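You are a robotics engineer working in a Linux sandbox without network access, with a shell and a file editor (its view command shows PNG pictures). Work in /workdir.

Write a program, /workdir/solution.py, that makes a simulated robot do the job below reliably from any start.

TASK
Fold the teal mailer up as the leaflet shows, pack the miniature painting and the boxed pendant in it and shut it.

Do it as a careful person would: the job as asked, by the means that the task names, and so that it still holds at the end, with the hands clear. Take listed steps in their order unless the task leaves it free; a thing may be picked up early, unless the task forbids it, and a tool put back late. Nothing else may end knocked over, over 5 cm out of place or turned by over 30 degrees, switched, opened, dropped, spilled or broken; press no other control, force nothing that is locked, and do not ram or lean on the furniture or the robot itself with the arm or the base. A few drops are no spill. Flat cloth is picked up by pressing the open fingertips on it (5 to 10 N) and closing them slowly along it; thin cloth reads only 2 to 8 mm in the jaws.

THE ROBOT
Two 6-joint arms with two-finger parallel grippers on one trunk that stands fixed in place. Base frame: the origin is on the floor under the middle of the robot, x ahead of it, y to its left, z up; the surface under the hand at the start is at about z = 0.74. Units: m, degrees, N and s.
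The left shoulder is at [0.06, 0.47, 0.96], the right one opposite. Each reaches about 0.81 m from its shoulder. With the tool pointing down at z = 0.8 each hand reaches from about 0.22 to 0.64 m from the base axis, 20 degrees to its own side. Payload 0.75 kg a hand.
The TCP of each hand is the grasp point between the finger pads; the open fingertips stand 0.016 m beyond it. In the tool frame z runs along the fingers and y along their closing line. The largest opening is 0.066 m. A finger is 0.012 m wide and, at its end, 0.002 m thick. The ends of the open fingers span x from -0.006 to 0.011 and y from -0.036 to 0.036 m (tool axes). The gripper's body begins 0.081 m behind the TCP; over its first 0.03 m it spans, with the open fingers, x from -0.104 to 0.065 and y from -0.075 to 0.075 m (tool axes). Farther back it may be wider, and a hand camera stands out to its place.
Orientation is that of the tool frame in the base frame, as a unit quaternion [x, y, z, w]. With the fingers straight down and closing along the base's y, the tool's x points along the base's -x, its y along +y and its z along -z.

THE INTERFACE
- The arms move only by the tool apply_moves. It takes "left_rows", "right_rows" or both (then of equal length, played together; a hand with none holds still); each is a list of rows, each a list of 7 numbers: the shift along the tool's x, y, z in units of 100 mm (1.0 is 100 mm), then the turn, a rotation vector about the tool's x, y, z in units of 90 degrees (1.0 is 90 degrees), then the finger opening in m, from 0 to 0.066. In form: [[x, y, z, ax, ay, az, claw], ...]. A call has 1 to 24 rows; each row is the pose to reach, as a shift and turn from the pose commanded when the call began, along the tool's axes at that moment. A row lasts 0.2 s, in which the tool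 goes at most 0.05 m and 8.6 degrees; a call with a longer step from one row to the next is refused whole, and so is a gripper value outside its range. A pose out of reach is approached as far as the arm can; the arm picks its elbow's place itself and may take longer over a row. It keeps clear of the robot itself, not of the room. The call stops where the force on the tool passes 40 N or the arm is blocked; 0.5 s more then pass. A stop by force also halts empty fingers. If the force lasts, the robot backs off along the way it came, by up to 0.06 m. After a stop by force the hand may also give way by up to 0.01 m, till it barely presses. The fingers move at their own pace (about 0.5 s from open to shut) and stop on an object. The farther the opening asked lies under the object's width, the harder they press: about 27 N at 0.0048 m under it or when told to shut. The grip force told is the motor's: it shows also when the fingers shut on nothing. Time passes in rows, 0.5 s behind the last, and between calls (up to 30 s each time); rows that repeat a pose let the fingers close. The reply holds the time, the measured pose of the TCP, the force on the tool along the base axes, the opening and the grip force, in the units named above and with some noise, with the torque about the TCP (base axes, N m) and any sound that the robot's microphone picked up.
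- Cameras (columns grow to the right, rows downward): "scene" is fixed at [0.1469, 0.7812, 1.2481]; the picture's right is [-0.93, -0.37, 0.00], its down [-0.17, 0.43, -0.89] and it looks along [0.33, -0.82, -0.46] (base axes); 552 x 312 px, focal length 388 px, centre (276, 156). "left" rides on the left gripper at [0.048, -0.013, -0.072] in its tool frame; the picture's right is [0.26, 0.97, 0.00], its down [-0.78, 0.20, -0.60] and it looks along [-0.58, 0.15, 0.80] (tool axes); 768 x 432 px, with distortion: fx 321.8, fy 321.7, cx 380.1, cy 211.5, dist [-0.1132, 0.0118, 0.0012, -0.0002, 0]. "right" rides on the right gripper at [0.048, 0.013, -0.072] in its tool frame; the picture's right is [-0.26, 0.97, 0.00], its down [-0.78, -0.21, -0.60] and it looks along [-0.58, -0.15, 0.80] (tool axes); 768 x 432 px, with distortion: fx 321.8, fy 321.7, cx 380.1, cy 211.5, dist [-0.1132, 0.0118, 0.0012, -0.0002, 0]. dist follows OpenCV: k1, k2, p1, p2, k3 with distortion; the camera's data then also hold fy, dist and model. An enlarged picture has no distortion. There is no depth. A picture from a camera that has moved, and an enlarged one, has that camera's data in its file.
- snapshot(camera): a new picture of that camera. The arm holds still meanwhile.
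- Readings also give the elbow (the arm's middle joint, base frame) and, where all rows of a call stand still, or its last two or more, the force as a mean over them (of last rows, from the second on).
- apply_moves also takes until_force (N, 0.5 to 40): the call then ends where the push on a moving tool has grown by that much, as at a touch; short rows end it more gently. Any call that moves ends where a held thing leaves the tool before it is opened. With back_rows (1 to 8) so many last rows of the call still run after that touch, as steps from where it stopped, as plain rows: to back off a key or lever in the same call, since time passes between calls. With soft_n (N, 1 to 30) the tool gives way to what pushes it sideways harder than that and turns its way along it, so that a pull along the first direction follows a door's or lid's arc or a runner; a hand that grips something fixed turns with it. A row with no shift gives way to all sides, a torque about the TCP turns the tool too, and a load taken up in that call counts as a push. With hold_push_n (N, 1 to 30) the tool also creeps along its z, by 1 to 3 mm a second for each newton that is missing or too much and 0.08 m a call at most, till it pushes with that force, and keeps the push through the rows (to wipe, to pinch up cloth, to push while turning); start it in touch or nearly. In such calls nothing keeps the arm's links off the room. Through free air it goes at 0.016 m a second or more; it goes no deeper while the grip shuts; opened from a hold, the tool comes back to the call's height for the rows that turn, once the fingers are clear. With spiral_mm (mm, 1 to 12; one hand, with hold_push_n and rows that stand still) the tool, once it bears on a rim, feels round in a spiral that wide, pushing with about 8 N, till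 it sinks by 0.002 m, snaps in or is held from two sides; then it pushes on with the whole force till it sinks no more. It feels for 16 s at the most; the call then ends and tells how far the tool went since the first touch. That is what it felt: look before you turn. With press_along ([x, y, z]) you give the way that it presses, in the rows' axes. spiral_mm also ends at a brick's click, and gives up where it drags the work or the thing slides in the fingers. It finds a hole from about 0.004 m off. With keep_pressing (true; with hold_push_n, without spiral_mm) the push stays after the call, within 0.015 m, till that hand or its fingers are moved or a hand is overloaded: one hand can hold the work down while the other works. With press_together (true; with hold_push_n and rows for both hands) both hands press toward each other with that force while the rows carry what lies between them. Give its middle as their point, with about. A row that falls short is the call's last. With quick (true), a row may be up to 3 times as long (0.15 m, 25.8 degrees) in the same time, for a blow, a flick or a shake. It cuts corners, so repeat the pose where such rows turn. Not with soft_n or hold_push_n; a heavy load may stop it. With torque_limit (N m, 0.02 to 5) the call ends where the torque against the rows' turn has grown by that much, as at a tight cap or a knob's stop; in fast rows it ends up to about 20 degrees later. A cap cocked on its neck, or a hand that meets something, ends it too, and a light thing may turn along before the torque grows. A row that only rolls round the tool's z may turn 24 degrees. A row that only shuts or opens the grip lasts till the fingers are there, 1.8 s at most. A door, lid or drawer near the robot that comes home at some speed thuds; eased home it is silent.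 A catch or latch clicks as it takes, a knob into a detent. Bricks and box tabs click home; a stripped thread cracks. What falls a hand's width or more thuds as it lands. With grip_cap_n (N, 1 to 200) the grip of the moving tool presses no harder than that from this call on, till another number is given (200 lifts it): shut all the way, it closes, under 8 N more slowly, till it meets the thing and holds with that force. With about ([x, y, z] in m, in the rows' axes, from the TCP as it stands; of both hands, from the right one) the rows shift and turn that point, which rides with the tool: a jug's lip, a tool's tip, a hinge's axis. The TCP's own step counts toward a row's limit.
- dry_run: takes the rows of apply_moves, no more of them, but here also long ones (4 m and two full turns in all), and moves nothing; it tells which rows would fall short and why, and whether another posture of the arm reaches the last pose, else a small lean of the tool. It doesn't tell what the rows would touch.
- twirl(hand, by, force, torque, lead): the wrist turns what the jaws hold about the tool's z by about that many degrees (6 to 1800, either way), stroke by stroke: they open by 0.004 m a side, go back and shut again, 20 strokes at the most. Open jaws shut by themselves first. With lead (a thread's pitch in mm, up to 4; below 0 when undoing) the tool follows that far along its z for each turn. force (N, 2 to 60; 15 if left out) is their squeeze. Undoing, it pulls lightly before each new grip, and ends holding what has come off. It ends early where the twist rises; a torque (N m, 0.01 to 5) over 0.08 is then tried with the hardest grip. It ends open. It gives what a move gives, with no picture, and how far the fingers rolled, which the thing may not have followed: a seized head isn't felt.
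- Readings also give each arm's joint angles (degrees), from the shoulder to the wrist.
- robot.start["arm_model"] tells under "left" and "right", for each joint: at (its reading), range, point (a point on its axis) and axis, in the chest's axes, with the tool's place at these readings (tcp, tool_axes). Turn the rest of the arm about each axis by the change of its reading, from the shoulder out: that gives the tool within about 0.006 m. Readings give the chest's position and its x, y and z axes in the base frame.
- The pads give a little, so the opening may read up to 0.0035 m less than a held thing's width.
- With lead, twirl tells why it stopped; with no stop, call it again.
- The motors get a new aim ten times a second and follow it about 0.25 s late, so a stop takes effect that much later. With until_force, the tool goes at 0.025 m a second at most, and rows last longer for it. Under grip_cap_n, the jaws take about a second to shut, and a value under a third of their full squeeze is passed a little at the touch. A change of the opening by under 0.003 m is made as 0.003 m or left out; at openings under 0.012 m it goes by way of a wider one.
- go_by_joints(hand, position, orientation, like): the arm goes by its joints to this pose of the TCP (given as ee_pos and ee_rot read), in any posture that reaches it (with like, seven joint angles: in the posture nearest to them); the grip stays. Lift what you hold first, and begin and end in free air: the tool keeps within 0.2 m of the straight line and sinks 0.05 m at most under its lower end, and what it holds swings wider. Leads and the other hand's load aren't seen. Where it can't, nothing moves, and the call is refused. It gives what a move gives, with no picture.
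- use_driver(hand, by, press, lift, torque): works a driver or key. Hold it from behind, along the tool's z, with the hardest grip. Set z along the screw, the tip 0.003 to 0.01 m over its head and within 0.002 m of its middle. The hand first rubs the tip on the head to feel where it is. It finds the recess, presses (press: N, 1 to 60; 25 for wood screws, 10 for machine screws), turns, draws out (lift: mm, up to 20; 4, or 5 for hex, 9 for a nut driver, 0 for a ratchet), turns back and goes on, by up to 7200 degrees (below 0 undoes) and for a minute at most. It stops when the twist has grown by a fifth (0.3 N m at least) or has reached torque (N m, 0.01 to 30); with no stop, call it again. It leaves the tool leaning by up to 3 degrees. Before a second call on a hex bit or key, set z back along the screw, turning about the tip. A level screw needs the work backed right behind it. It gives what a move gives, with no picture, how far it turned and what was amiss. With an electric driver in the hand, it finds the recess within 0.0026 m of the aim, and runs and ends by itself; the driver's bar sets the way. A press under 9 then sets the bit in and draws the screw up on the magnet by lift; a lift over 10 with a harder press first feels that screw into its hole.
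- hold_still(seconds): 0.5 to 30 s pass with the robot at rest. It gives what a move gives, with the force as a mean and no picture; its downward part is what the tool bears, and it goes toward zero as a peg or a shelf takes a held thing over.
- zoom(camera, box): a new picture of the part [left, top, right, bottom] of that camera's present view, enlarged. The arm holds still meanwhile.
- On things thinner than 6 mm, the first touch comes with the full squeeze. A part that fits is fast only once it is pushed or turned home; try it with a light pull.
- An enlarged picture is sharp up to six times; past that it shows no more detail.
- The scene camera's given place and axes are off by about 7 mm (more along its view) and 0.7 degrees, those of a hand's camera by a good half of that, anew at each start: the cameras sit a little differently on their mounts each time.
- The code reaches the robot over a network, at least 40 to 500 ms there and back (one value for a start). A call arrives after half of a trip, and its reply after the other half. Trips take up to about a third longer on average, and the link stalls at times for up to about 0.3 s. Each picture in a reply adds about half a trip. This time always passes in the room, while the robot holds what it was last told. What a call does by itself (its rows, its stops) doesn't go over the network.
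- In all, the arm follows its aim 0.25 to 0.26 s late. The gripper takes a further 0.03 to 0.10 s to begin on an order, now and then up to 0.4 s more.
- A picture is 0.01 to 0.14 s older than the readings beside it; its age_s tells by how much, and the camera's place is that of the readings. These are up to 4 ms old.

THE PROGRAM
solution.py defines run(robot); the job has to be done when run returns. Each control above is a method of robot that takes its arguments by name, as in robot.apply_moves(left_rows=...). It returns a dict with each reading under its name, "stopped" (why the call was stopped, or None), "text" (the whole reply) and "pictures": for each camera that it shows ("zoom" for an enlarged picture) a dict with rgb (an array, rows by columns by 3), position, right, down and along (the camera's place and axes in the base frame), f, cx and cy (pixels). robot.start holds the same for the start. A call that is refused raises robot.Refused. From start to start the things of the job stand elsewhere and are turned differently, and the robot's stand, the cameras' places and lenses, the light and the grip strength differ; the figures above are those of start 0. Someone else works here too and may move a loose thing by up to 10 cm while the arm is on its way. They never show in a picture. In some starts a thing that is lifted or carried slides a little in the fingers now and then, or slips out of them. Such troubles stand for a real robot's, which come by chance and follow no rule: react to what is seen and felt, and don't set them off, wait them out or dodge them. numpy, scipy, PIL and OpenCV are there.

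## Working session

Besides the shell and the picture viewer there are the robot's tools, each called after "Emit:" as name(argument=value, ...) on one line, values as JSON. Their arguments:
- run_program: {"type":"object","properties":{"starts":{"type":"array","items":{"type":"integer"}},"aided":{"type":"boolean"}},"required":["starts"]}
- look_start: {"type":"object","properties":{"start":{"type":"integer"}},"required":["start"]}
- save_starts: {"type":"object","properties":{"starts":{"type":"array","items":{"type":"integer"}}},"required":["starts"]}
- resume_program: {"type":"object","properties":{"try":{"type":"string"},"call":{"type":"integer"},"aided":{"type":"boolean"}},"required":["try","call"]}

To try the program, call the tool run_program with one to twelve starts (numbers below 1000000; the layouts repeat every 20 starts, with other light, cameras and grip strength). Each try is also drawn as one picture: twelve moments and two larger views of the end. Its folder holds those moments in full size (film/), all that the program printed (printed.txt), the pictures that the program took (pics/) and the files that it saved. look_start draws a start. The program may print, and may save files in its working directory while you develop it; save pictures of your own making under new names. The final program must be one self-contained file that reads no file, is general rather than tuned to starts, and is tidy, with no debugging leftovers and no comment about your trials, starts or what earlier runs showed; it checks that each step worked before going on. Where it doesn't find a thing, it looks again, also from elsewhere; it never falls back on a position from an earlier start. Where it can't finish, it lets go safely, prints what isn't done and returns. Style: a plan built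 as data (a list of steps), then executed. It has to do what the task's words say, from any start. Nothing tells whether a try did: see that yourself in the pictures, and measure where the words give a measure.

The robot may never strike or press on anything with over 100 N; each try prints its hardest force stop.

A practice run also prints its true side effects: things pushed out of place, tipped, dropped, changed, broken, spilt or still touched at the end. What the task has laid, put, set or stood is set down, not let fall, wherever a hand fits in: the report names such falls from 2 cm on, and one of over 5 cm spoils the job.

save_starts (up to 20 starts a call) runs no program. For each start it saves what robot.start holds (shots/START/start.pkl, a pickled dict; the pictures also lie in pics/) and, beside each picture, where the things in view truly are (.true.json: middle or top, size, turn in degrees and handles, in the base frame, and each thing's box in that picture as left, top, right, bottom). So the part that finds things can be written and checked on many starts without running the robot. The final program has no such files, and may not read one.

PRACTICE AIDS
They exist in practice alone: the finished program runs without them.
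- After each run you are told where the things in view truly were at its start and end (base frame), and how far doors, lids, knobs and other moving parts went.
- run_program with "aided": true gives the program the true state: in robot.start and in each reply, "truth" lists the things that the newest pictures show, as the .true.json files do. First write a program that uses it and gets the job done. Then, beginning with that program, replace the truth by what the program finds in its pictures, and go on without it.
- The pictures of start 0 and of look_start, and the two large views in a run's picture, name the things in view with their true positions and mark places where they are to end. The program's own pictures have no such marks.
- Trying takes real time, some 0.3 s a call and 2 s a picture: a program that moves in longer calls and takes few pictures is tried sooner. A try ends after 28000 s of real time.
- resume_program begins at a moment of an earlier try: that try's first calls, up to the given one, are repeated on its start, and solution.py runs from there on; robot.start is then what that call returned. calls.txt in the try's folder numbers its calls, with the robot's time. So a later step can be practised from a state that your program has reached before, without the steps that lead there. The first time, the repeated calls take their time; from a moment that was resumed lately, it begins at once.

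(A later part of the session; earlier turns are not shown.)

Emit:
run_program(starts=[2], aided=true)

```text
start 2: the program ran to its end; ended at 7 s after 144 calls; force stops 0; side effects: none; picture: runs/049_start2/film.png
truly, at the start (base frame, m): teal mailer middle [0.333, 0.111, 0.741], turned -152.0 degrees; miniature painting middle [0.349, 0.415, 0.748], turned -75.0 degrees; teal mailer inside top [0.335, 0.108, 0.743], turned -152.0 degrees; boxed pendant middle [0.291, -0.186, 0.749], turned -80.0 degrees; teal mailer right back ear middle [0.276, -0.009, 0.741], turned to 0.0 degrees (shut 90.0, open 0.0); teal mailer right lid wing middle [0.322, -0.077, 0.741], turned to 0.0 degrees (shut 90.0, open 0.0); teal mailer right outer wall middle [0.229, 0.056, 0.741], turned to -0.0 degrees (shut 90.0, open 0.0); teal mailer back wall middle [0.372, 0.04, 0.741], turned to -0.0 degrees (shut 90.0, open 0.0); teal mailer right wall top middle [0.2, 0.041, 0.741], turned to -0.0 degrees (shut 90.0, open 0.0); teal mailer right inner wall middle [0.172, 0.026, 0.741], turned to -0.0 degrees (shut 90.0, open 0.0); teal mailer lid middle [0.409, -0.03, 0.741], turned to -0.0 degrees (shut 90.0, open 0.0); teal mailer left front ear middle [0.391, 0.232, 0.741], turned to -0.0 degrees (shut 90.0, open 0.0); teal mailer right front ear middle [0.201, 0.131, 0.741], turned to -0.0 degrees (shut 90.0, open 0.0); teal mailer tuck flap middle [0.444, -0.097, 0.741], turned to -0.0 degrees (shut 90.0, open 0.0); teal mailer front wall middle [0.296, 0.183, 0.741], turned to 0.0 degrees (shut 90.0, open 0.0); teal mailer left back ear middle [0.466, 0.091, 0.741], turned to 0.0 degrees (shut 90.0, open 0.0)
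truly, at the end (base frame, m): teal mailer middle [0.333, 0.111, 0.741], turned -152.0 degrees; miniature painting middle [0.349, 0.415, 0.748], turned -75.0 degrees; teal mailer inside top [0.335, 0.108, 0.743], turned -152.0 degrees; boxed pendant middle [0.291, -0.186, 0.749], turned -80.0 degrees; teal mailer right back ear middle [0.276, -0.009, 0.741], turned to 0.0 degrees (shut 90.0, open 0.0); teal mailer right lid wing middle [0.322, -0.077, 0.741], turned to 0.0 degrees (shut 90.0, open 0.0); teal mailer right outer wall middle [0.229, 0.056, 0.741], turned to -0.0 degrees (shut 90.0, open 0.0); teal mailer back wall middle [0.372, 0.04, 0.741], turned to -0.0 degrees (shut 90.0, open 0.0); teal mailer right wall top middle [0.2, 0.041, 0.741], turned to -0.0 degrees (shut 90.0, open 0.0); teal mailer right inner wall middle [0.172, 0.026, 0.741], turned to -0.0 degrees (shut 90.0, open 0.0); teal mailer lid middle [0.409, -0.03, 0.741], turned to -0.0 degrees (shut 90.0, open 0.0); teal mailer left front ear middle [0.391, 0.232, 0.741], turned to -0.0 degrees (shut 90.0, open 0.0); teal mailer right front ear middle [0.201, 0.131, 0.741], turned to -0.0 degrees (shut 90.0, open 0.0); teal mailer tuck flap middle [0.444, -0.097, 0.741], turned to -0.0 degrees (shut 90.0, open 0.0); teal mailer front wall middle [0.296, 0.183, 0.741], turned to 0.0 degrees (shut 90.0, open 0.0); teal mailer left back ear middle [0.466, 0.091, 0.741], turned to 0.0 degrees (shut 90.0, open 0.0)
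truly, parts that move: teal mailer right back ear turns from 90 (shut) to 0 (open) degrees: 0 at the start, 0 to 0 on the way, 0 at the end; teal mailer right lid wing turns from 90 (shut) to 0 (open) degrees: 0 at the start, 0 to 0 on the way, 0 at the end; teal mailer right outer wall turns from 90 (shut) to 0 (open) degrees: -0 at the start, -0 to -0 on the way, -0 at the end; teal mailer back wall turns from 90 (shut) to 0 (open) degrees: -0 at the start, -0 to -0 on the way, -0 at the end; teal mailer right wall top turns from 90 (shut) to 0 (open) degrees: -0 at the start, -0 to -0 on the way, -0 at the end; teal mailer right inner wall turns from 90 (shut) to 0 (open) degrees: -0 at the start, -0 to -0 on the way, -0 at the end; teal mailer lid turns from 90 (shut) to 0 (open) degrees: -0 at the start, -0 to -0 on the way, -0 at the end; teal mailer left front ear turns from 90 (shut) to 0 (open) degrees: -0 at the start, -0 to -0 on the way, -0 at the end
right hand would fall short: row 2, 3 (row 2: the arm would meet the robot's body; short by 0.056 m and 1.0 degrees; no clear posture reaches the last pose from here)
every row is in reach
front 1 0.04 -70 0.33
front 1 0 -90 0.346
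front -1 0 -90 0.261
front -1 0.04 -70 0.151
upright [0.233, 0.234]
up45 [0.239, 0.24]
away20 [0.185, 0.184]
away20 40 [0.218, 0.218]
pack [0.332, 0.325]
pack35 [0.151, 0.315]
pack-35 [0.311, 0.313]
```

```bash
cd /workdir; ls; ls dev; wc -l dev/*.py; cat dev/mk.sh
```

```text
dev
pics
runs
shots
solution.py
start0
state.pkl
tmp
aid.py
bench.py
c1.py
core.py
core_046.py
dbg.py
e1.py
e10.py
e11.py
e12.py
e13.py
e14.py
e15.py
e16.py
e17.py
e18.py
e19.py
e2.py
e20.py
e21.py
e22.py
e23.py
e24.py
e3.py
e4.py
e5.py
e6.py
e7.py
e8.py
e9.py
geo.py
h6.py
job.py
lib0.py
lib1.py
lib2.py
loc.py
mk.sh
off.py
s1.py
s1b.py
s2.py
s3.py
s4.py
s4_ok046.py
see.py
sim.py
st.sh
vis.py
vt.py
    54 dev/aid.py
   247 dev/bench.py
    16 dev/c1.py
   252 dev/core.py
   230 dev/core_046.py
   114 dev/dbg.py
    21 dev/e1.py
    18 dev/e10.py
    20 dev/e11.py
     7 dev/e12.py
    25 dev/e13.py
    21 dev/e14.py
    28 dev/e15.py
    25 dev/e16.py
    22 dev/e17.py
    19 dev/e18.py
    17 dev/e19.py
    24 dev/e2.py
    12 dev/e20.py
    21 dev/e21.py
    31 dev/e22.py
    36 dev/e23.py
    35 dev/e24.py
    23 dev/e3.py
    19 dev/e4.py
    21 dev/e5.py
    19 dev/e6.py
    20 dev/e7.py
    26 dev/e8.py
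    28 dev/e9.py
    50 dev/geo.py
    45 dev/h6.py
   717 dev/job.py
    31 dev/lib0.py
    81 dev/lib1.py
   109 dev/lib2.py
     7 dev/loc.py
    28 dev/off.py
    77 dev/s1.py
    87 dev/s1b.py
   108 dev/s2.py
   178 dev/s3.py
   275 dev/s4.py
   275 dev/s4_ok046.py
   296 dev/see.py
   166 dev/sim.py
    67 dev/vis.py
    16 dev/vt.py
  4064 total
#!/bin/bash
# mk.sh [UPTO]  -> debug build ; mk.sh final -> final build
cd /workdir
if [ "$1" = final ]; then cat dev/core.py dev/see.py dev/bench.py dev/job.py > solution.py
else (cat dev/core.py dev/see.py dev/bench.py dev/job.py dev/dbg.py; echo "UPTO = ${1:-99}") > solution.py; fi
python3 -c "compile(open('solution.py').read(),'s','exec')"
```

```bash
cd /workdir; cat dev/core.py
```

```text
"""Folds a roll-end mailer, packs two things in it and shuts it, with two soft arms and three cameras."""
import re
from collections import namedtuple

import cv2
import numpy as np
from scipy.spatial.transform import Rotation as Rot

TABLE = 0.74
SIDE = {'left': -1, 'right': 1}
HAND_OF = {-1: 'left', 1: 'right'}
UPPER, FORE, WRIST, KINK = 0.30585, 0.3, 0.19973, np.radians(11.226)
TIP = np.array([0.0025, 0, 0.016])
STIFFNESS = np.array([70, 280, 350, 50, 100, 20.0])
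OPEN = 0.066


class Trouble(Exception):
    """A step cannot go on as planned."""


def turn(axis, deg):
    axis = np.array(axis, float)
    return Rot.from_rotvec(axis / np.linalg.norm(axis) * np.radians(deg)).as_matrix()


def rot_z(a):
    c, s = np.cos(a), np.sin(a)
    return np.array([[c, -s, 0], [s, c, 0], [0, 0, 1.0]])


def rot_y(a):
    c, s = np.cos(a), np.sin(a)
    return np.array([[c, 0, s], [0, 1.0, 0], [-s, 0, c]])


def yawed(deg):
    return rot_z(np.radians(deg))


def heading(deg):
    return yawed(deg)[:, 0]


def cos(deg):
    return np.cos(np.radians(deg))


def sin(deg):
    return np.sin(np.radians(deg))


def shoulder(side):
    return np.array([0.06, -0.47 * side, 0.96])


def rotation(vector):
    return cv2.Rodrigues(np.array(vector, float))[0]


def chain(side, q, trim=np.zeros(12)):
    """TCP place and axes, and a point and direction for each joint's axis.

    An arm's trim holds six joint offsets, its base's shift and turn, and its camera's shift and turn."""
    q = q + trim[:6]
    s, A = shoulder(side) + trim[6:9], rotation(trim[9:12]) @ rot_z(q[0])
    elbow = s + A @ rot_y(q[1] + KINK)[:, 2] * UPPER
    B = A @ rot_y(q[1] + q[2])
    wrist = elbow + B[:, 2] * FORE
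    C = B @ rot_z(q[3])
    R = C @ rot_y(q[4]) @ rot_z(q[5])
    return (wrist + R[:, 2] * WRIST, R, np.array([s, s, elbow, wrist, wrist, wrist]),
            np.array([A[:, 2], A[:, 1], A[:, 1], B[:, 2], C[:, 1], R[:, 2]]))


def forward(side, q, trim=np.zeros(12)):
    return chain(side, q, trim)[:2]


def inverse(side, p, R, trim=np.zeros(12)):
    base = rotation(trim[9:12])
    w, R = base.T @ (p - R[:, 2] * WRIST - shoulder(side) - trim[6:9]), base.T @ R
    c = (w @ w - UPPER ** 2 - FORE ** 2) / (2 * UPPER * FORE)
    if c > 0.995:
        raise Trouble(f'the {HAND_OF[side]} hand cannot reach {p.round(3)}')
    bend = np.arccos(c)
    q0 = np.arctan2(w[1], w[0])
    q1 = np.arctan2(np.hypot(w[0], w[1]), w[2]) - np.arctan2(FORE * np.sin(bend), UPPER + FORE * c) - KINK
    M = (rot_z(q0) @ rot_y(q1 + bend + KINK)).T @ R
    return np.array([q0, q1, bend + KINK, np.arctan2(M[1, 2], M[0, 2]),
                     np.arccos(np.clip(M[2, 2], -1, 1)), np.arctan2(M[2, 1], -M[2, 0])]) - trim[:6]


def friction_lag(q, way):
    """How far each joint trails its command, by the way (-1 to 1) it last moved."""
    load = 0.7 * np.sin(q[1] + KINK) + 0.3 * np.sin(q[1] + q[2])
    rising = np.array([.2, np.interp(load, [.4, .65, .8, .9], [.45, .3, .12, -.25]),
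                       np.interp(load, [.4, .65, .85], [.4, .5, 1]), .25, .25, .3])
    falling = np.array([-.2, np.interp(load, [.37, .62, .71, .85], [-.52, -1.05, -1.4, -2]),
                        np.interp(load, [.4, .65, .8, .9], [-.5, -.35, -.15, .15]), -.25, -.3, -.3])
    return np.radians((rising + falling) / 2 + (rising - falling) / 2 * way)


class Hand:
    """One soft arm. Goals are true fingertip poses; commands allow for joint offsets, friction and load."""

    def __init__(self, side):
        self.side, self.name = side, HAND_OF[side]
        self.trim = np.zeros(18)
        self.way = np.zeros(6)
        self.finger = 0         # the fingertip that goals refer to: -1 or 1 along tool y, 0 for their middle
        self.squeeze = 0.0      # how far the asked opening lies under the expected one
        self.gap = OPEN
        self.load = None        # the thing that it carries

    def read(self, reply):
        R = Rot.from_quat(reply[self.name + '_ee_rot']).as_matrix()
        self.q = inverse(self.side, np.array(reply[self.name + '_ee_pos']), R)
        self.opening = reply[self.name + '_finger_gap']

    def restart(self, command):
        """Take the measured pose as the goal."""
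        self.goal, self.push, self.command = self.pose(), np.zeros(3), command

    def pose(self):
        return forward(self.side, self.q, self.trim)

    def joints(self, p, R):
        return inverse(self.side, p, R, self.trim)

    def lead_with(self, R, way):
        """Refer goals to the fingertip that lies this way at these axes."""
        self.finger = int(np.sign(R[:, 1] @ way))

    def lever(self, gap=None):
        return TIP + [0, self.finger * (self.gap if gap is None else gap) / 2, 0]

    def tip(self):
        p, R = self.pose()
        return p + R @ self.lever()

    def aim(self):
        p, R = self.goal
        return p + R @ self.lever()

    def jacobian(self, q):
        p, R, points, axes = chain(self.side, q)
        return np.cross(axes, p + R @ self.lever() - points)

    def missing_push(self):
        """The further force that would bring the fingertip to its goal."""
        J = self.jacobian(self.q)
        return np.linalg.solve(J.T @ (J / STIFFNESS[:, None]), self.aim() - self.tip())

    def path(self, stops, speed=0.03, spin=6, rest=0):
        """Rows (tip, axes, gap, push) through stops given alike; None keeps a value, but drops a push."""
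        last, rows = (self.aim(), self.goal[1], self.gap, self.push), []
        for stop in stops:
            p0, R0, gap0, push0 = last
            p, R, gap, push = (list(stop) + [None] * 3)[:4]
            last = p, R, gap, push = (p0 if p is None else np.array(p, float), R0 if R is None else R,
                                      gap0 if gap is None else gap, np.zeros(3) if push is None else np.array(push, float))
            twist = Rot.from_matrix(R0.T @ R).as_rotvec()
            n = max(1, int(np.ceil(max(np.linalg.norm(p - p0) / speed, np.degrees(np.linalg.norm(twist)) / spin,
                                       np.linalg.norm((push - push0) * [1, 1, .25]) / 1.3))))
            rows += [(p0 + (p - p0) * t, R0 @ rotation(twist * t), gap0 + (gap - gap0) * t,
                      push0 + (push - push0) * t) for t in np.arange(1, n + 1) / n]
        return rows + rows[-1:] * rest

    def swing(self, p=None, R=None, gap=None):
        """Like path, through free air, turning the way that the joints allow."""
        p0 = self.aim()
        p, R, gap = p0 if p is None else p, self.goal[1] if R is None else R, self.gap if gap is None else gap
        qa, qb = self.joints(*self.goal), self.joints(p - R @ self.lever(gap), R)
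        n = 1 + int(max(np.degrees(np.abs(qb - qa)[[0, 3, 4, 5]]).max() / 6, np.linalg.norm(p - p0) / 0.03))
        return self.path([(p0 + (p - p0) * t, forward(self.side, qa + (qb - qa) * t, self.trim)[1],
                           self.gap + (gap - self.gap) * t) for t in np.arange(1, n + 1) / n], 0.035, 7)

    def states(self, rows):
        out, way = [], self.way
        before = self.joints(*self.goal)
        for p, R, gap, push in rows:
            goal = (p - R @ self.lever(gap), R)
            q = self.joints(*goal)
            way, before = np.clip(way + np.degrees(q - before) / 0.15, -1, 1), q
            out.append((q + friction_lag(q, way) + self.jacobian(q) @ push / STIFFNESS, gap, way, goal, push))
        return out

    def rows(self, states):
        origin, axes = forward(self.side, self.command)
        out = []
        for command, gap, *_ in states:
            p, R = forward(self.side, command)
            out.append([*map(float, axes.T @ (p - origin) * 10),
                        *map(float, Rot.from_matrix(axes.T @ R).as_rotvec() / (np.pi / 2)),
                        float(np.clip(gap - self.squeeze, 0, OPEN))])
        return out


class Arms:
    """Plays fingertip paths on one hand or both."""

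    def __init__(self, robot):
        self.robot = robot
        self.hands = {side: Hand(side) for side in HAND_OF}
        self.clicks = 0
        self.take(robot.start)
        for hand in self.hands.values():
            hand.restart(hand.q)

    def take(self, reply):
        self.clicks += len(re.findall(r'^heard:.*click', reply.get('text', ''), re.M))
        for hand in self.hands.values():
            if hand.name + '_ee_pos' in reply:
                hand.read(reply)
        return reply

    def dwell(self, seconds):
        self.take(self.robot.hold_still(seconds=seconds))

    def play(self, paths, **options):
        n = max(map(len, paths.values()))
        states = {hand: hand.states(rows + rows[-1:] * (n - len(rows))) for hand, rows in paths.items()}
        i = stops = 0
        while i < n:
            rows = {hand.name + '_rows': hand.rows(s[i:i + 24]) for hand, s in states.items()}
            reply = self.take(self.robot.apply_moves(**rows, **options))
            why = str(reply['stopped'] or '')
            i = min(n, i + (int(re.search(r'row (\d+)', why)[1]) if 'left the tool' in why else 24))
            for hand, s in states.items():
                hand.command, hand.gap, hand.way, hand.goal, hand.push = s[i - 1]
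                if why:
                    hand.command = hand.q
                if hand.load and hand.opening < hand.load.width - 0.01:
                    why, hand.load = f'the {hand.load.name} slipped out of the fingers', None
            if why and 'left the tool' not in why or 'out of reach' in reply['text']:
                for hand in self.hands.values():
                    if hand in states or f'({hand.name} hand)' in why:
                        hand.restart(hand.q)
                raise Trouble(why or 'a pose was out of reach')
            i -= bool(why) and i == n and stops < 3
            stops += bool(why)

    def go(self, hand, *stops, speed=0.03, spin=6, rest=0, **options):
        self.play({hand: hand.path(stops, speed, spin, rest)}, **options)

    def fly(self, *moves):
        """Each move is (hand, tip, axes, gap), through free air; what the hand trails by is then allowed for."""
        self.play({hand: hand.swing(*target) for hand, *target in moves})
        for hand, *_ in moves:
            hand.command = hand.command + 0.7 * (hand.q + friction_lag(hand.q, hand.way) - hand.command)
```

```bash
cd /workdir; cat dev/see.py
```

```text
def rectangle(x0, x1, y0, y1):
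    return [(x0, y0), (x1, y0), (x1, y1), (x0, y1)]


def mailer_parts():
    """name: (parent, a point of the hinge, its axis, outline), in mm on the flat blank; x to its right, y to its lid."""
    tuck = [(72.4, 209.1), (72.4, 238), (70, 251), (63, 259), (52, 263)]
    parts = {'base': (None, None, None, rectangle(-89.1, 89.1, -52.2, 52.4)),
             'front wall': ('base', (0, -51.4), (-1, 0), rectangle(-85.8, 85.8, -110.4, -50.6)),
             'back wall': ('base', (0, 51.6), (1, 0), rectangle(-85.8, 85.8, 50.8, 111.2)),
             'lid': ('back wall', (0, 110.4), (1, 0), rectangle(-78, 78, 109.6, 210.7)),
             'tuck flap': ('lid', (0, 209.9), (1, 0), tuck + [(-x, y) for x, y in tuck[::-1]])}
    ear = [(84.2, 54.3), (130, 54.3), (132.6, 57.5), (132.6, 93), (106.5, 107), (84.2, 108.5)]
    for side, word in HAND_OF.items():
        for name, parent, x, outline in (
                ('front ear', 'front wall', 85, [(x, -y) for x, y in ear]),
                ('back ear', 'back wall', 85, ear),
                ('outer wall', 'base', 88.3, rectangle(87.5, 148, -53, 53)),
                ('wall top', f'{word} outer wall', 147.2, rectangle(146.4, 155, -49, 49)),
                ('inner wall', f'{word} wall top', 154.2, [(153.4, -48.7), (211.1, -46), (211.1, 46), (153.4, 48.7)]),
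                ('lid wing', 'lid', 77.2, [(76.4, 112), (90, 115), (100, 121.6), (110, 131.5), (120, 144.5),
                                           (126.9, 155), (126.9, 185.5), (76.4, 204.3)])):
            parts[f'{word} {name}'] = (parent, (side * x, 0), (0, -side), [(side * x, y) for x, y in outline])
    return parts


def teal(r, g, b):
    return (g - r > 0.1 * (g + r) + 10) & (b < 1.3 * g) & (g < 1.4 * b), g - r


def purple(r, g, b):
    return (b - g > 0.08 * (b + g) + 5) & (r > 0.95 * g) & (b > 1.08 * r), b - g


def pink(r, g, b):
    return (b - g > 0.02 * (b + g) + 3) & (r > 1.12 * g) & (r >= b), b - g


def disc(size):
    return cv2.getStructuringElement(cv2.MORPH_ELLIPSE, (size, size))


def unit(v):
    return v / np.maximum(np.linalg.norm(v, axis=-1, keepdims=True), 1e-12)


def sample(image, uv, outside=0):
    flat = np.clip(uv.reshape(-1, 2), -9, 9999).astype(np.float32)
    out = [cv2.remap(image, part[None], None, cv2.INTER_LINEAR, borderValue=outside)[0]
           for part in np.split(flat, range(30000, len(flat), 30000)) if len(part)]
    return np.concatenate(out or [np.zeros(0)]).reshape(uv.shape[:-1])


class View:
    """A picture and where it was taken from."""

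    def __init__(self, picture, trim, hand=None):
        self.picture, self.trim, self.side = picture, trim, hand.side if hand else 0
        self.q = hand.q if hand else None
        self.f = picture['f']
        self.slip = np.zeros(6)     # this picture's own shift and turn, beyond the trim
        self.rgb = cv2.GaussianBlur(np.asarray(picture['rgb'], np.float32), (0, 0), 0.7).transpose(2, 0, 1)
        r, g, b = self.rgb
        grey = ((abs(r - g) < 0.06 * (r + g) + 7) & (abs(g - b) < 0.08 * (g + b) + 7) & (r - b < 0.07 * (r + b) + 4)
                & (g < 125))
        self.machine = cv2.dilate(cv2.morphologyEx(grey.astype(np.uint8), cv2.MORPH_OPEN, disc(9)), disc(5)) > 0
        self.maps = {}
        self.settle()

    def settle(self, slip=None):
        """Work out the camera's place and axes, and how they change with its trim and slip."""
        if slip is not None:
            self.slip[:] = slip
        place = np.array(self.picture['position'], float)
        axes = Rot.from_matrix(np.array([self.picture[k] for k in ('right', 'down', 'along')]).T).as_matrix()
        R, self.motion = np.eye(3), np.zeros((6, 18))
        if self.side:
            (p0, R0), (p, R, points, joints) = forward(self.side, self.q), chain(self.side, self.q, self.trim)
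            place, axes = p + R @ R0.T @ (place - p0), R @ R0.T @ axes
            self.motion[:, :6] = np.c_[np.cross(joints, place - points), joints].T
            self.motion[:, 6:12] = np.eye(6)
            self.motion[:3, 9:12] = np.cross(np.eye(3), place - points[0]).T
        self.motion[:3, 12:15] = self.motion[3:, 15:] = R
        self.place = place + R @ self.trim[12:15] + self.slip[:3]
        self.axes = rotation(self.slip[3:]) @ rotation(R @ self.trim[15:]) @ axes

    def pixels(self, points):
        x, y, z = np.moveaxis((points - self.place) @ self.axes, -1, 0)
        x, y = x / np.maximum(z, 1e-3), y / np.maximum(z, 1e-3)
        k1, k2, p1, p2, k3 = self.picture.get('dist', np.zeros(5))
        r2 = np.minimum(x * x + y * y, 4)
        k = 1 + r2 * (k1 + r2 * (k2 + r2 * k3))
        x, y = x * k + 2 * p1 * x * y + p2 * (r2 + 2 * x * x), y * k + p1 * (r2 + 2 * y * y) + 2 * p2 * x * y
        return np.stack([self.f * x + self.picture['cx'] - 0.5,
                         self.picture.get('fy', self.f) * y + self.picture['cy'] - 0.5], -1)

    def shows(self, colour):
        """Per pixel: 1 in this colour, -1 not, 0 where something may hide it; and the colour's slopes."""
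        if colour not in self.maps:
            mask, level = colour(*self.rgb)
            hidden = self.machine
            if colour is not teal:
                mask = cv2.morphologyEx(mask.astype(np.uint8), cv2.MORPH_CLOSE, disc(9)) > 0
            self.maps[colour] = (np.where(mask, 1, np.where(hidden, 0, -1)).astype(np.float32),
                                 *(cv2.Sobel(level, cv2.CV_32F, *d) / 8 for d in ((1, 0), (0, 1))))
        return self.maps[colour]


class Thing:
    """Convex plates hinged to one another, standing on the table. State: x, y, yaw and each hinge's angle."""

    def __init__(self, name, colour, thickness, parts, cut=False):
        self.name, self.colour, self.parts, self.names = name, colour, parts, list(parts)
        self.thickness, self.floor = thickness / 1000, TABLE
        self.state = np.zeros(2 + len(parts))
        outlines = [cv2.convexHull(np.float32(part[3]))[:, 0].astype(float) / 1000 for part in parts.values()]

        def inside(p, outline):
            return cv2.pointPolygonTest(np.float32(outline * 1000), tuple(p * 1000), False) > 0

        self.moves = np.eye(len(parts), dtype=bool)     # [part, hinge]: whether that hinge carries that part
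        self.planes, rims, face = [], [], []
        for i, (outline, (parent, *_)) in enumerate(zip(outlines, parts.values())):
            if parent:
                self.moves[i] |= self.moves[self.names.index(parent)]
            planes = [(0, 0, 1, self.thickness, 1), (0, 0, -1, 0, 1)]
            for a, b in zip(outline, np.roll(outline, -1, 0)):
                d, n = unit(b - a), max(1, round(np.linalg.norm(b - a) / (0.005 if cut else 0.002)))
                crease = any(inside((a + b) / 2, other) for other in outlines if other is not outline)
                planes.append((d[1], -d[0], 0, d[1] * a[0] - d[0] * a[1], crease or not cut))
                rims += [(i, *(a + (b - a) * (k + 0.5) / n), z, *d, 0) for k in range(n) for z in (0, self.thickness)]
            self.planes.append(np.array(planes, float))
            step = 0.016 if cut else 0.008
            grid = np.mgrid[-0.3:0.3:step, -0.3:0.3:step].reshape(2, -1).T + step / 2
            grid = grid[(grid @ self.planes[i][2:, :2].T < self.planes[i][2:, 3]).all(1)]
            face += [(i, *p, z) for p in grid for z in ((self.thickness,) if cut else (0, self.thickness))]
        self.rims, self.face = np.array(rims), np.array(face)

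    @property
    def centre(self):
        return np.array([*self.state[:2], self.floor])

    @property
    def yaw(self):
        return np.degrees(self.state[2])

    def __getitem__(self, name):
        return np.degrees(self.state[2 + self.names.index(name)])

    def bend(self, hinges, deg):
        self.state[[2 + self.names.index(name) for name in hinges]] = np.radians(deg)

    def point(self, name, x, y):
        """Where this point (mm on the flat blank) of that part's underside is."""
        return self.placed(np.array([[self.names.index(name), x / 1000, y / 1000, 0]]))[0]

    def frames(self):
        """Each part's axes and origin, and a point and the direction of its hinge (of the first: the upright)."""
        R, t, point, axis = [rot_z(self.state[2])], [self.centre], [self.centre], [np.array([0, 0, 1.0])]
        for (parent, pivot, way, _), angle in zip(list(self.parts.values())[1:], self.state[3:]):
            k, pivot, way = self.names.index(parent), np.array([*np.divide(pivot, 1000), self.thickness / 2]), np.array([*way, 0.0])
            point.append(t[k] + R[k] @ pivot)
            axis.append(R[k] @ way)
            R.append(R[k] @ rotation(way * angle))
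            t.append(point[-1] - R[-1] @ pivot)
        return tuple(map(np.array, (R, t, point, axis)))

    def placed(self, rows, frames=None):
        R, t, *_ = frames or self.frames()
        part = rows[:, 0].astype(int)
        return np.einsum('nij,nj->ni', R[part], rows[:, 1:4]) + t[part]

    def cast(self, origin, rays, frames):
        """How far each ray goes till it meets the thing, and whether it meets its colour there."""
        far, coloured = np.full(len(rays), 9.0), np.zeros(len(rays), bool)
        for planes, R, t in zip(self.planes, *frames[:2]):
            normals = planes[:, :3] @ R.T
            toward = normals @ rays.T
            reach = (planes[:, 3] - 5e-5 - normals @ (origin - t))[:, None] / (toward + 1e-12)
            entries = np.where(toward < 0, reach, -np.inf)
            entry = entries.max(0)
            hit = (entry > 0) & (entry < far) & (entry < np.where(toward < 0, np.inf, reach).min(0))
            far[hit], coloured[hit] = entry[hit], planes[entries[:, hit].argmax(0), 4] > 0
        return far, coloured

    def match(self, view, radius, only=None):
        """For the edges that this view should show: their parts, how many pixels off each is found (nan: not
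        found), how that changes with the state and with the camera, and how uncertain it is."""
        frames, (shown, slope_u, slope_v) = self.frames(), view.shows(self.colour)
        rims = self.rims if only is None else self.rims[only[self.rims[:, 0].astype(int)]]
        points = self.placed(rims, frames)
        keep = sample(abs(shown), view.pixels(points)) > (0.5 if radius < 8 else -1)
        rims, points = rims[keep], points[keep]
        part, rays = rims[:, 0].astype(int), unit(points - view.place)
        far = np.linalg.norm(points - view.place, axis=1)
        out = unit(np.cross(rays, np.einsum('nij,nj->ni', frames[0][part], rims[:, 4:])))
        probes = rays + out * np.array([0, -2.5, -0.8, 0.8, 2.5])[:, None, None] / view.f
        met, coloured = (a.reshape(5, -1) for a in self.cast(view.place, probes.reshape(-1, 3), frames))
        border = (coloured[1] == coloured[2]) & (coloured[2] != coloured[3]) & (coloured[3] == coloured[4])
        overlap = coloured[1] & coloured[4] & (abs(met[2] - met[3]) > 0.012) & (radius < 8)
        keep = (met[0] > far - 0.001) & (border | overlap) & (far > 0.03)
        part, points, far, overlap, out = (a[keep] for a in (part, points, far, overlap, out * np.where(coloured[1], 1, -1)[:, None]))

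        uv = view.pixels(points)
        way = view.pixels(points + out * far[:, None] / view.f) - uv
        steps = np.arange(-radius - 3, radius + 4)
        line = uv[:, None] + way[:, None] * steps[:, None]
        seen, gu, gv = (sample(image, line) for image in (shown, slope_u, slope_v))
        fall = -(gu * way[:, :1] + gv * way[:, 1:])
        fall[overlap] = abs(fall[overlap])
        before, peak, after = fall[:, 2:-4], fall[:, 3:-3], fall[:, 4:-2]
        sides = np.where(overlap[:, None], np.minimum(seen[:, :-6], seen[:, 6:]) > 0, (seen[:, 1:-5] > 0) & (seen[:, 5:-1] < -0.3))
        found = ((peak >= before) & (peak > after) & (peak > 3) & sides
                 & (peak > 0.75 * np.hypot(gu, gv)[:, 3:-3] * np.linalg.norm(way, axis=1)[:, None]))
        offsets = steps[3:-3] + 0.5 * (before - after) / np.minimum(before - 2 * peak + after, -1e-6)
        nearest = np.where(found, abs(offsets), np.inf).argmin(1)
        offset = np.where(found.any(1), offsets[np.arange(len(uv)), nearest], np.nan)
        keep = found.any(1) | (abs(seen[:, radius:radius + 7]).min(1) > 0.01) & (abs(seen[:, radius:radius + 7]).mean(1) > 0.7)

        pull = out * view.f / far[:, None]
        by_turns = np.einsum('ni,nki->nk', pull, np.cross(frames[3], points[:, None] - frames[2])) * self.moves[part]
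        by_camera = -np.c_[pull, np.cross(points - view.place, pull)]
        noise = np.hypot(0.5 + 0.6 * overlap, 0.0005 * view.f / far)
        return [a[keep] for a in (part, offset, np.c_[pull[:, :2], by_turns], by_camera, noise)]

    def evidence(self, views, only=None, radius=3):
        """How many border points are found where they should be, and how many are looked for."""
        matches = [self.match(view, radius, only) for view in views]
        return sum((abs(m[1]) < radius - 2 + 1.5 * m[4]).sum() for m in matches), sum(len(m[1]) for m in matches)

    def search(self, views, reach, step, swing, stride):
        """Move to the place within reach (m) and swing (degrees) that covers most of the colour; tell how well."""
        points = self.placed(self.face) - self.centre
        shifts = np.mgrid[-reach:reach + 1e-6:step, -reach:reach + 1e-6:step, 0:1].reshape(3, -1).T
        turns = np.arange(-swing, swing + 1e-6, stride)
        scores = np.array([sum(sample(view.shows(self.colour)[0],
                                      view.pixels(self.centre + shifts[:, None] + points @ yawed(a).T)).mean(1)
                               for view in views) for a in turns])
        scores -= 0.004 * ((shifts ** 2).sum(1) / reach ** 2 + (turns[:, None] / max(swing, 1)) ** 2)
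        a, k = np.unravel_index(scores.argmax(), scores.shape)
        self.state[:3] += [*shifts[k, :2], np.radians(turns[a])]
        return scores.max()

    def carried(self, hinges):
        return self.moves[:, [self.names.index(name) for name in hinges]].any(1)

    def scan(self, views, hinges, options, only):
        """Give these hinges those of the angles that the pictures bear out best; in doubt, what they have."""
        scores, expected = [], [self[name] for name in hinges]
        for angles in options:
            self.bend(hinges, angles)
            good, tried = self.evidence(views, only, 4)
            scores.append(good - 0.4 * tried - 0.05 * np.abs(np.subtract(angles, expected)).mean())
        self.bend(hinges, options[np.argmax(scores)])
        return scores

    def fit(self, views, spread, radii, slip=(0.0006, 0.15), trims=(), only=None):
        """Fit the state (known to within spread) and these camera trims to the borders; tell the state's spread."""
        n = len(self.state)
        blocks = [self.state, *(trim for trim, _ in trims), *(view.slip for view in views)]
        means = np.r_[self.state, np.zeros(18 * len(trims) + 6 * len(views))]
        prior = np.r_[spread, *(s for _, s in trims), np.tile(np.repeat([slip[0], np.radians(slip[1])], 3), len(views))] ** -2.0
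        for radius in radii:
            rows = []
            for i, view in enumerate(views):
                _, offset, by_state, by_camera, noise = self.match(view, radius, only)
                J = np.zeros((len(offset), len(means)))
                J[:, :n] = by_state
                for k, (trim, _) in enumerate(trims):
                    if trim is view.trim:
                        J[:, n + 18 * k:][:, :18] = by_camera @ view.motion
                J[:, len(means) - 6 * len(views) + 6 * i:][:, :6] = by_camera
                rows.append(np.c_[offset, noise, J][np.isfinite(offset)])
            rows = np.concatenate(rows)
            offset, noise, J, change = rows[:, 0], rows[:, 1], rows[:, 2:], np.zeros(len(means))
            for tolerance in (radius, radius / 2, radius / 4, radius / 6, radius / 6):
                weight = 1 / (1 + ((offset - J @ change) / np.maximum(tolerance, noise)) ** 2) ** 2 / (2 * noise) ** 2
                information = J.T @ (J * weight[:, None]) + np.diag(prior)
                change = np.linalg.solve(information, J.T @ (weight * offset) + prior * (means - np.concatenate(blocks)))
            for block, part in zip(blocks, np.split(change, np.cumsum([len(b) for b in blocks]))):
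                block += part
            for view in views:
                view.settle()
        return np.sqrt(np.diag(np.linalg.inv(information))[:n])


class Item(Thing):
    """A small flat box, to be gripped across its width."""

    def __init__(self, name, colour, width, length, height):
        outline = rectangle(-width / 2, width / 2, -length / 2, length / 2)
        super().__init__(name, colour, height, {'body': (None, None, None, outline)})
        self.width, self.radius = width / 1000, np.hypot(width, length) / 2000
        self.symmetry = 90 if width == length else 180
```

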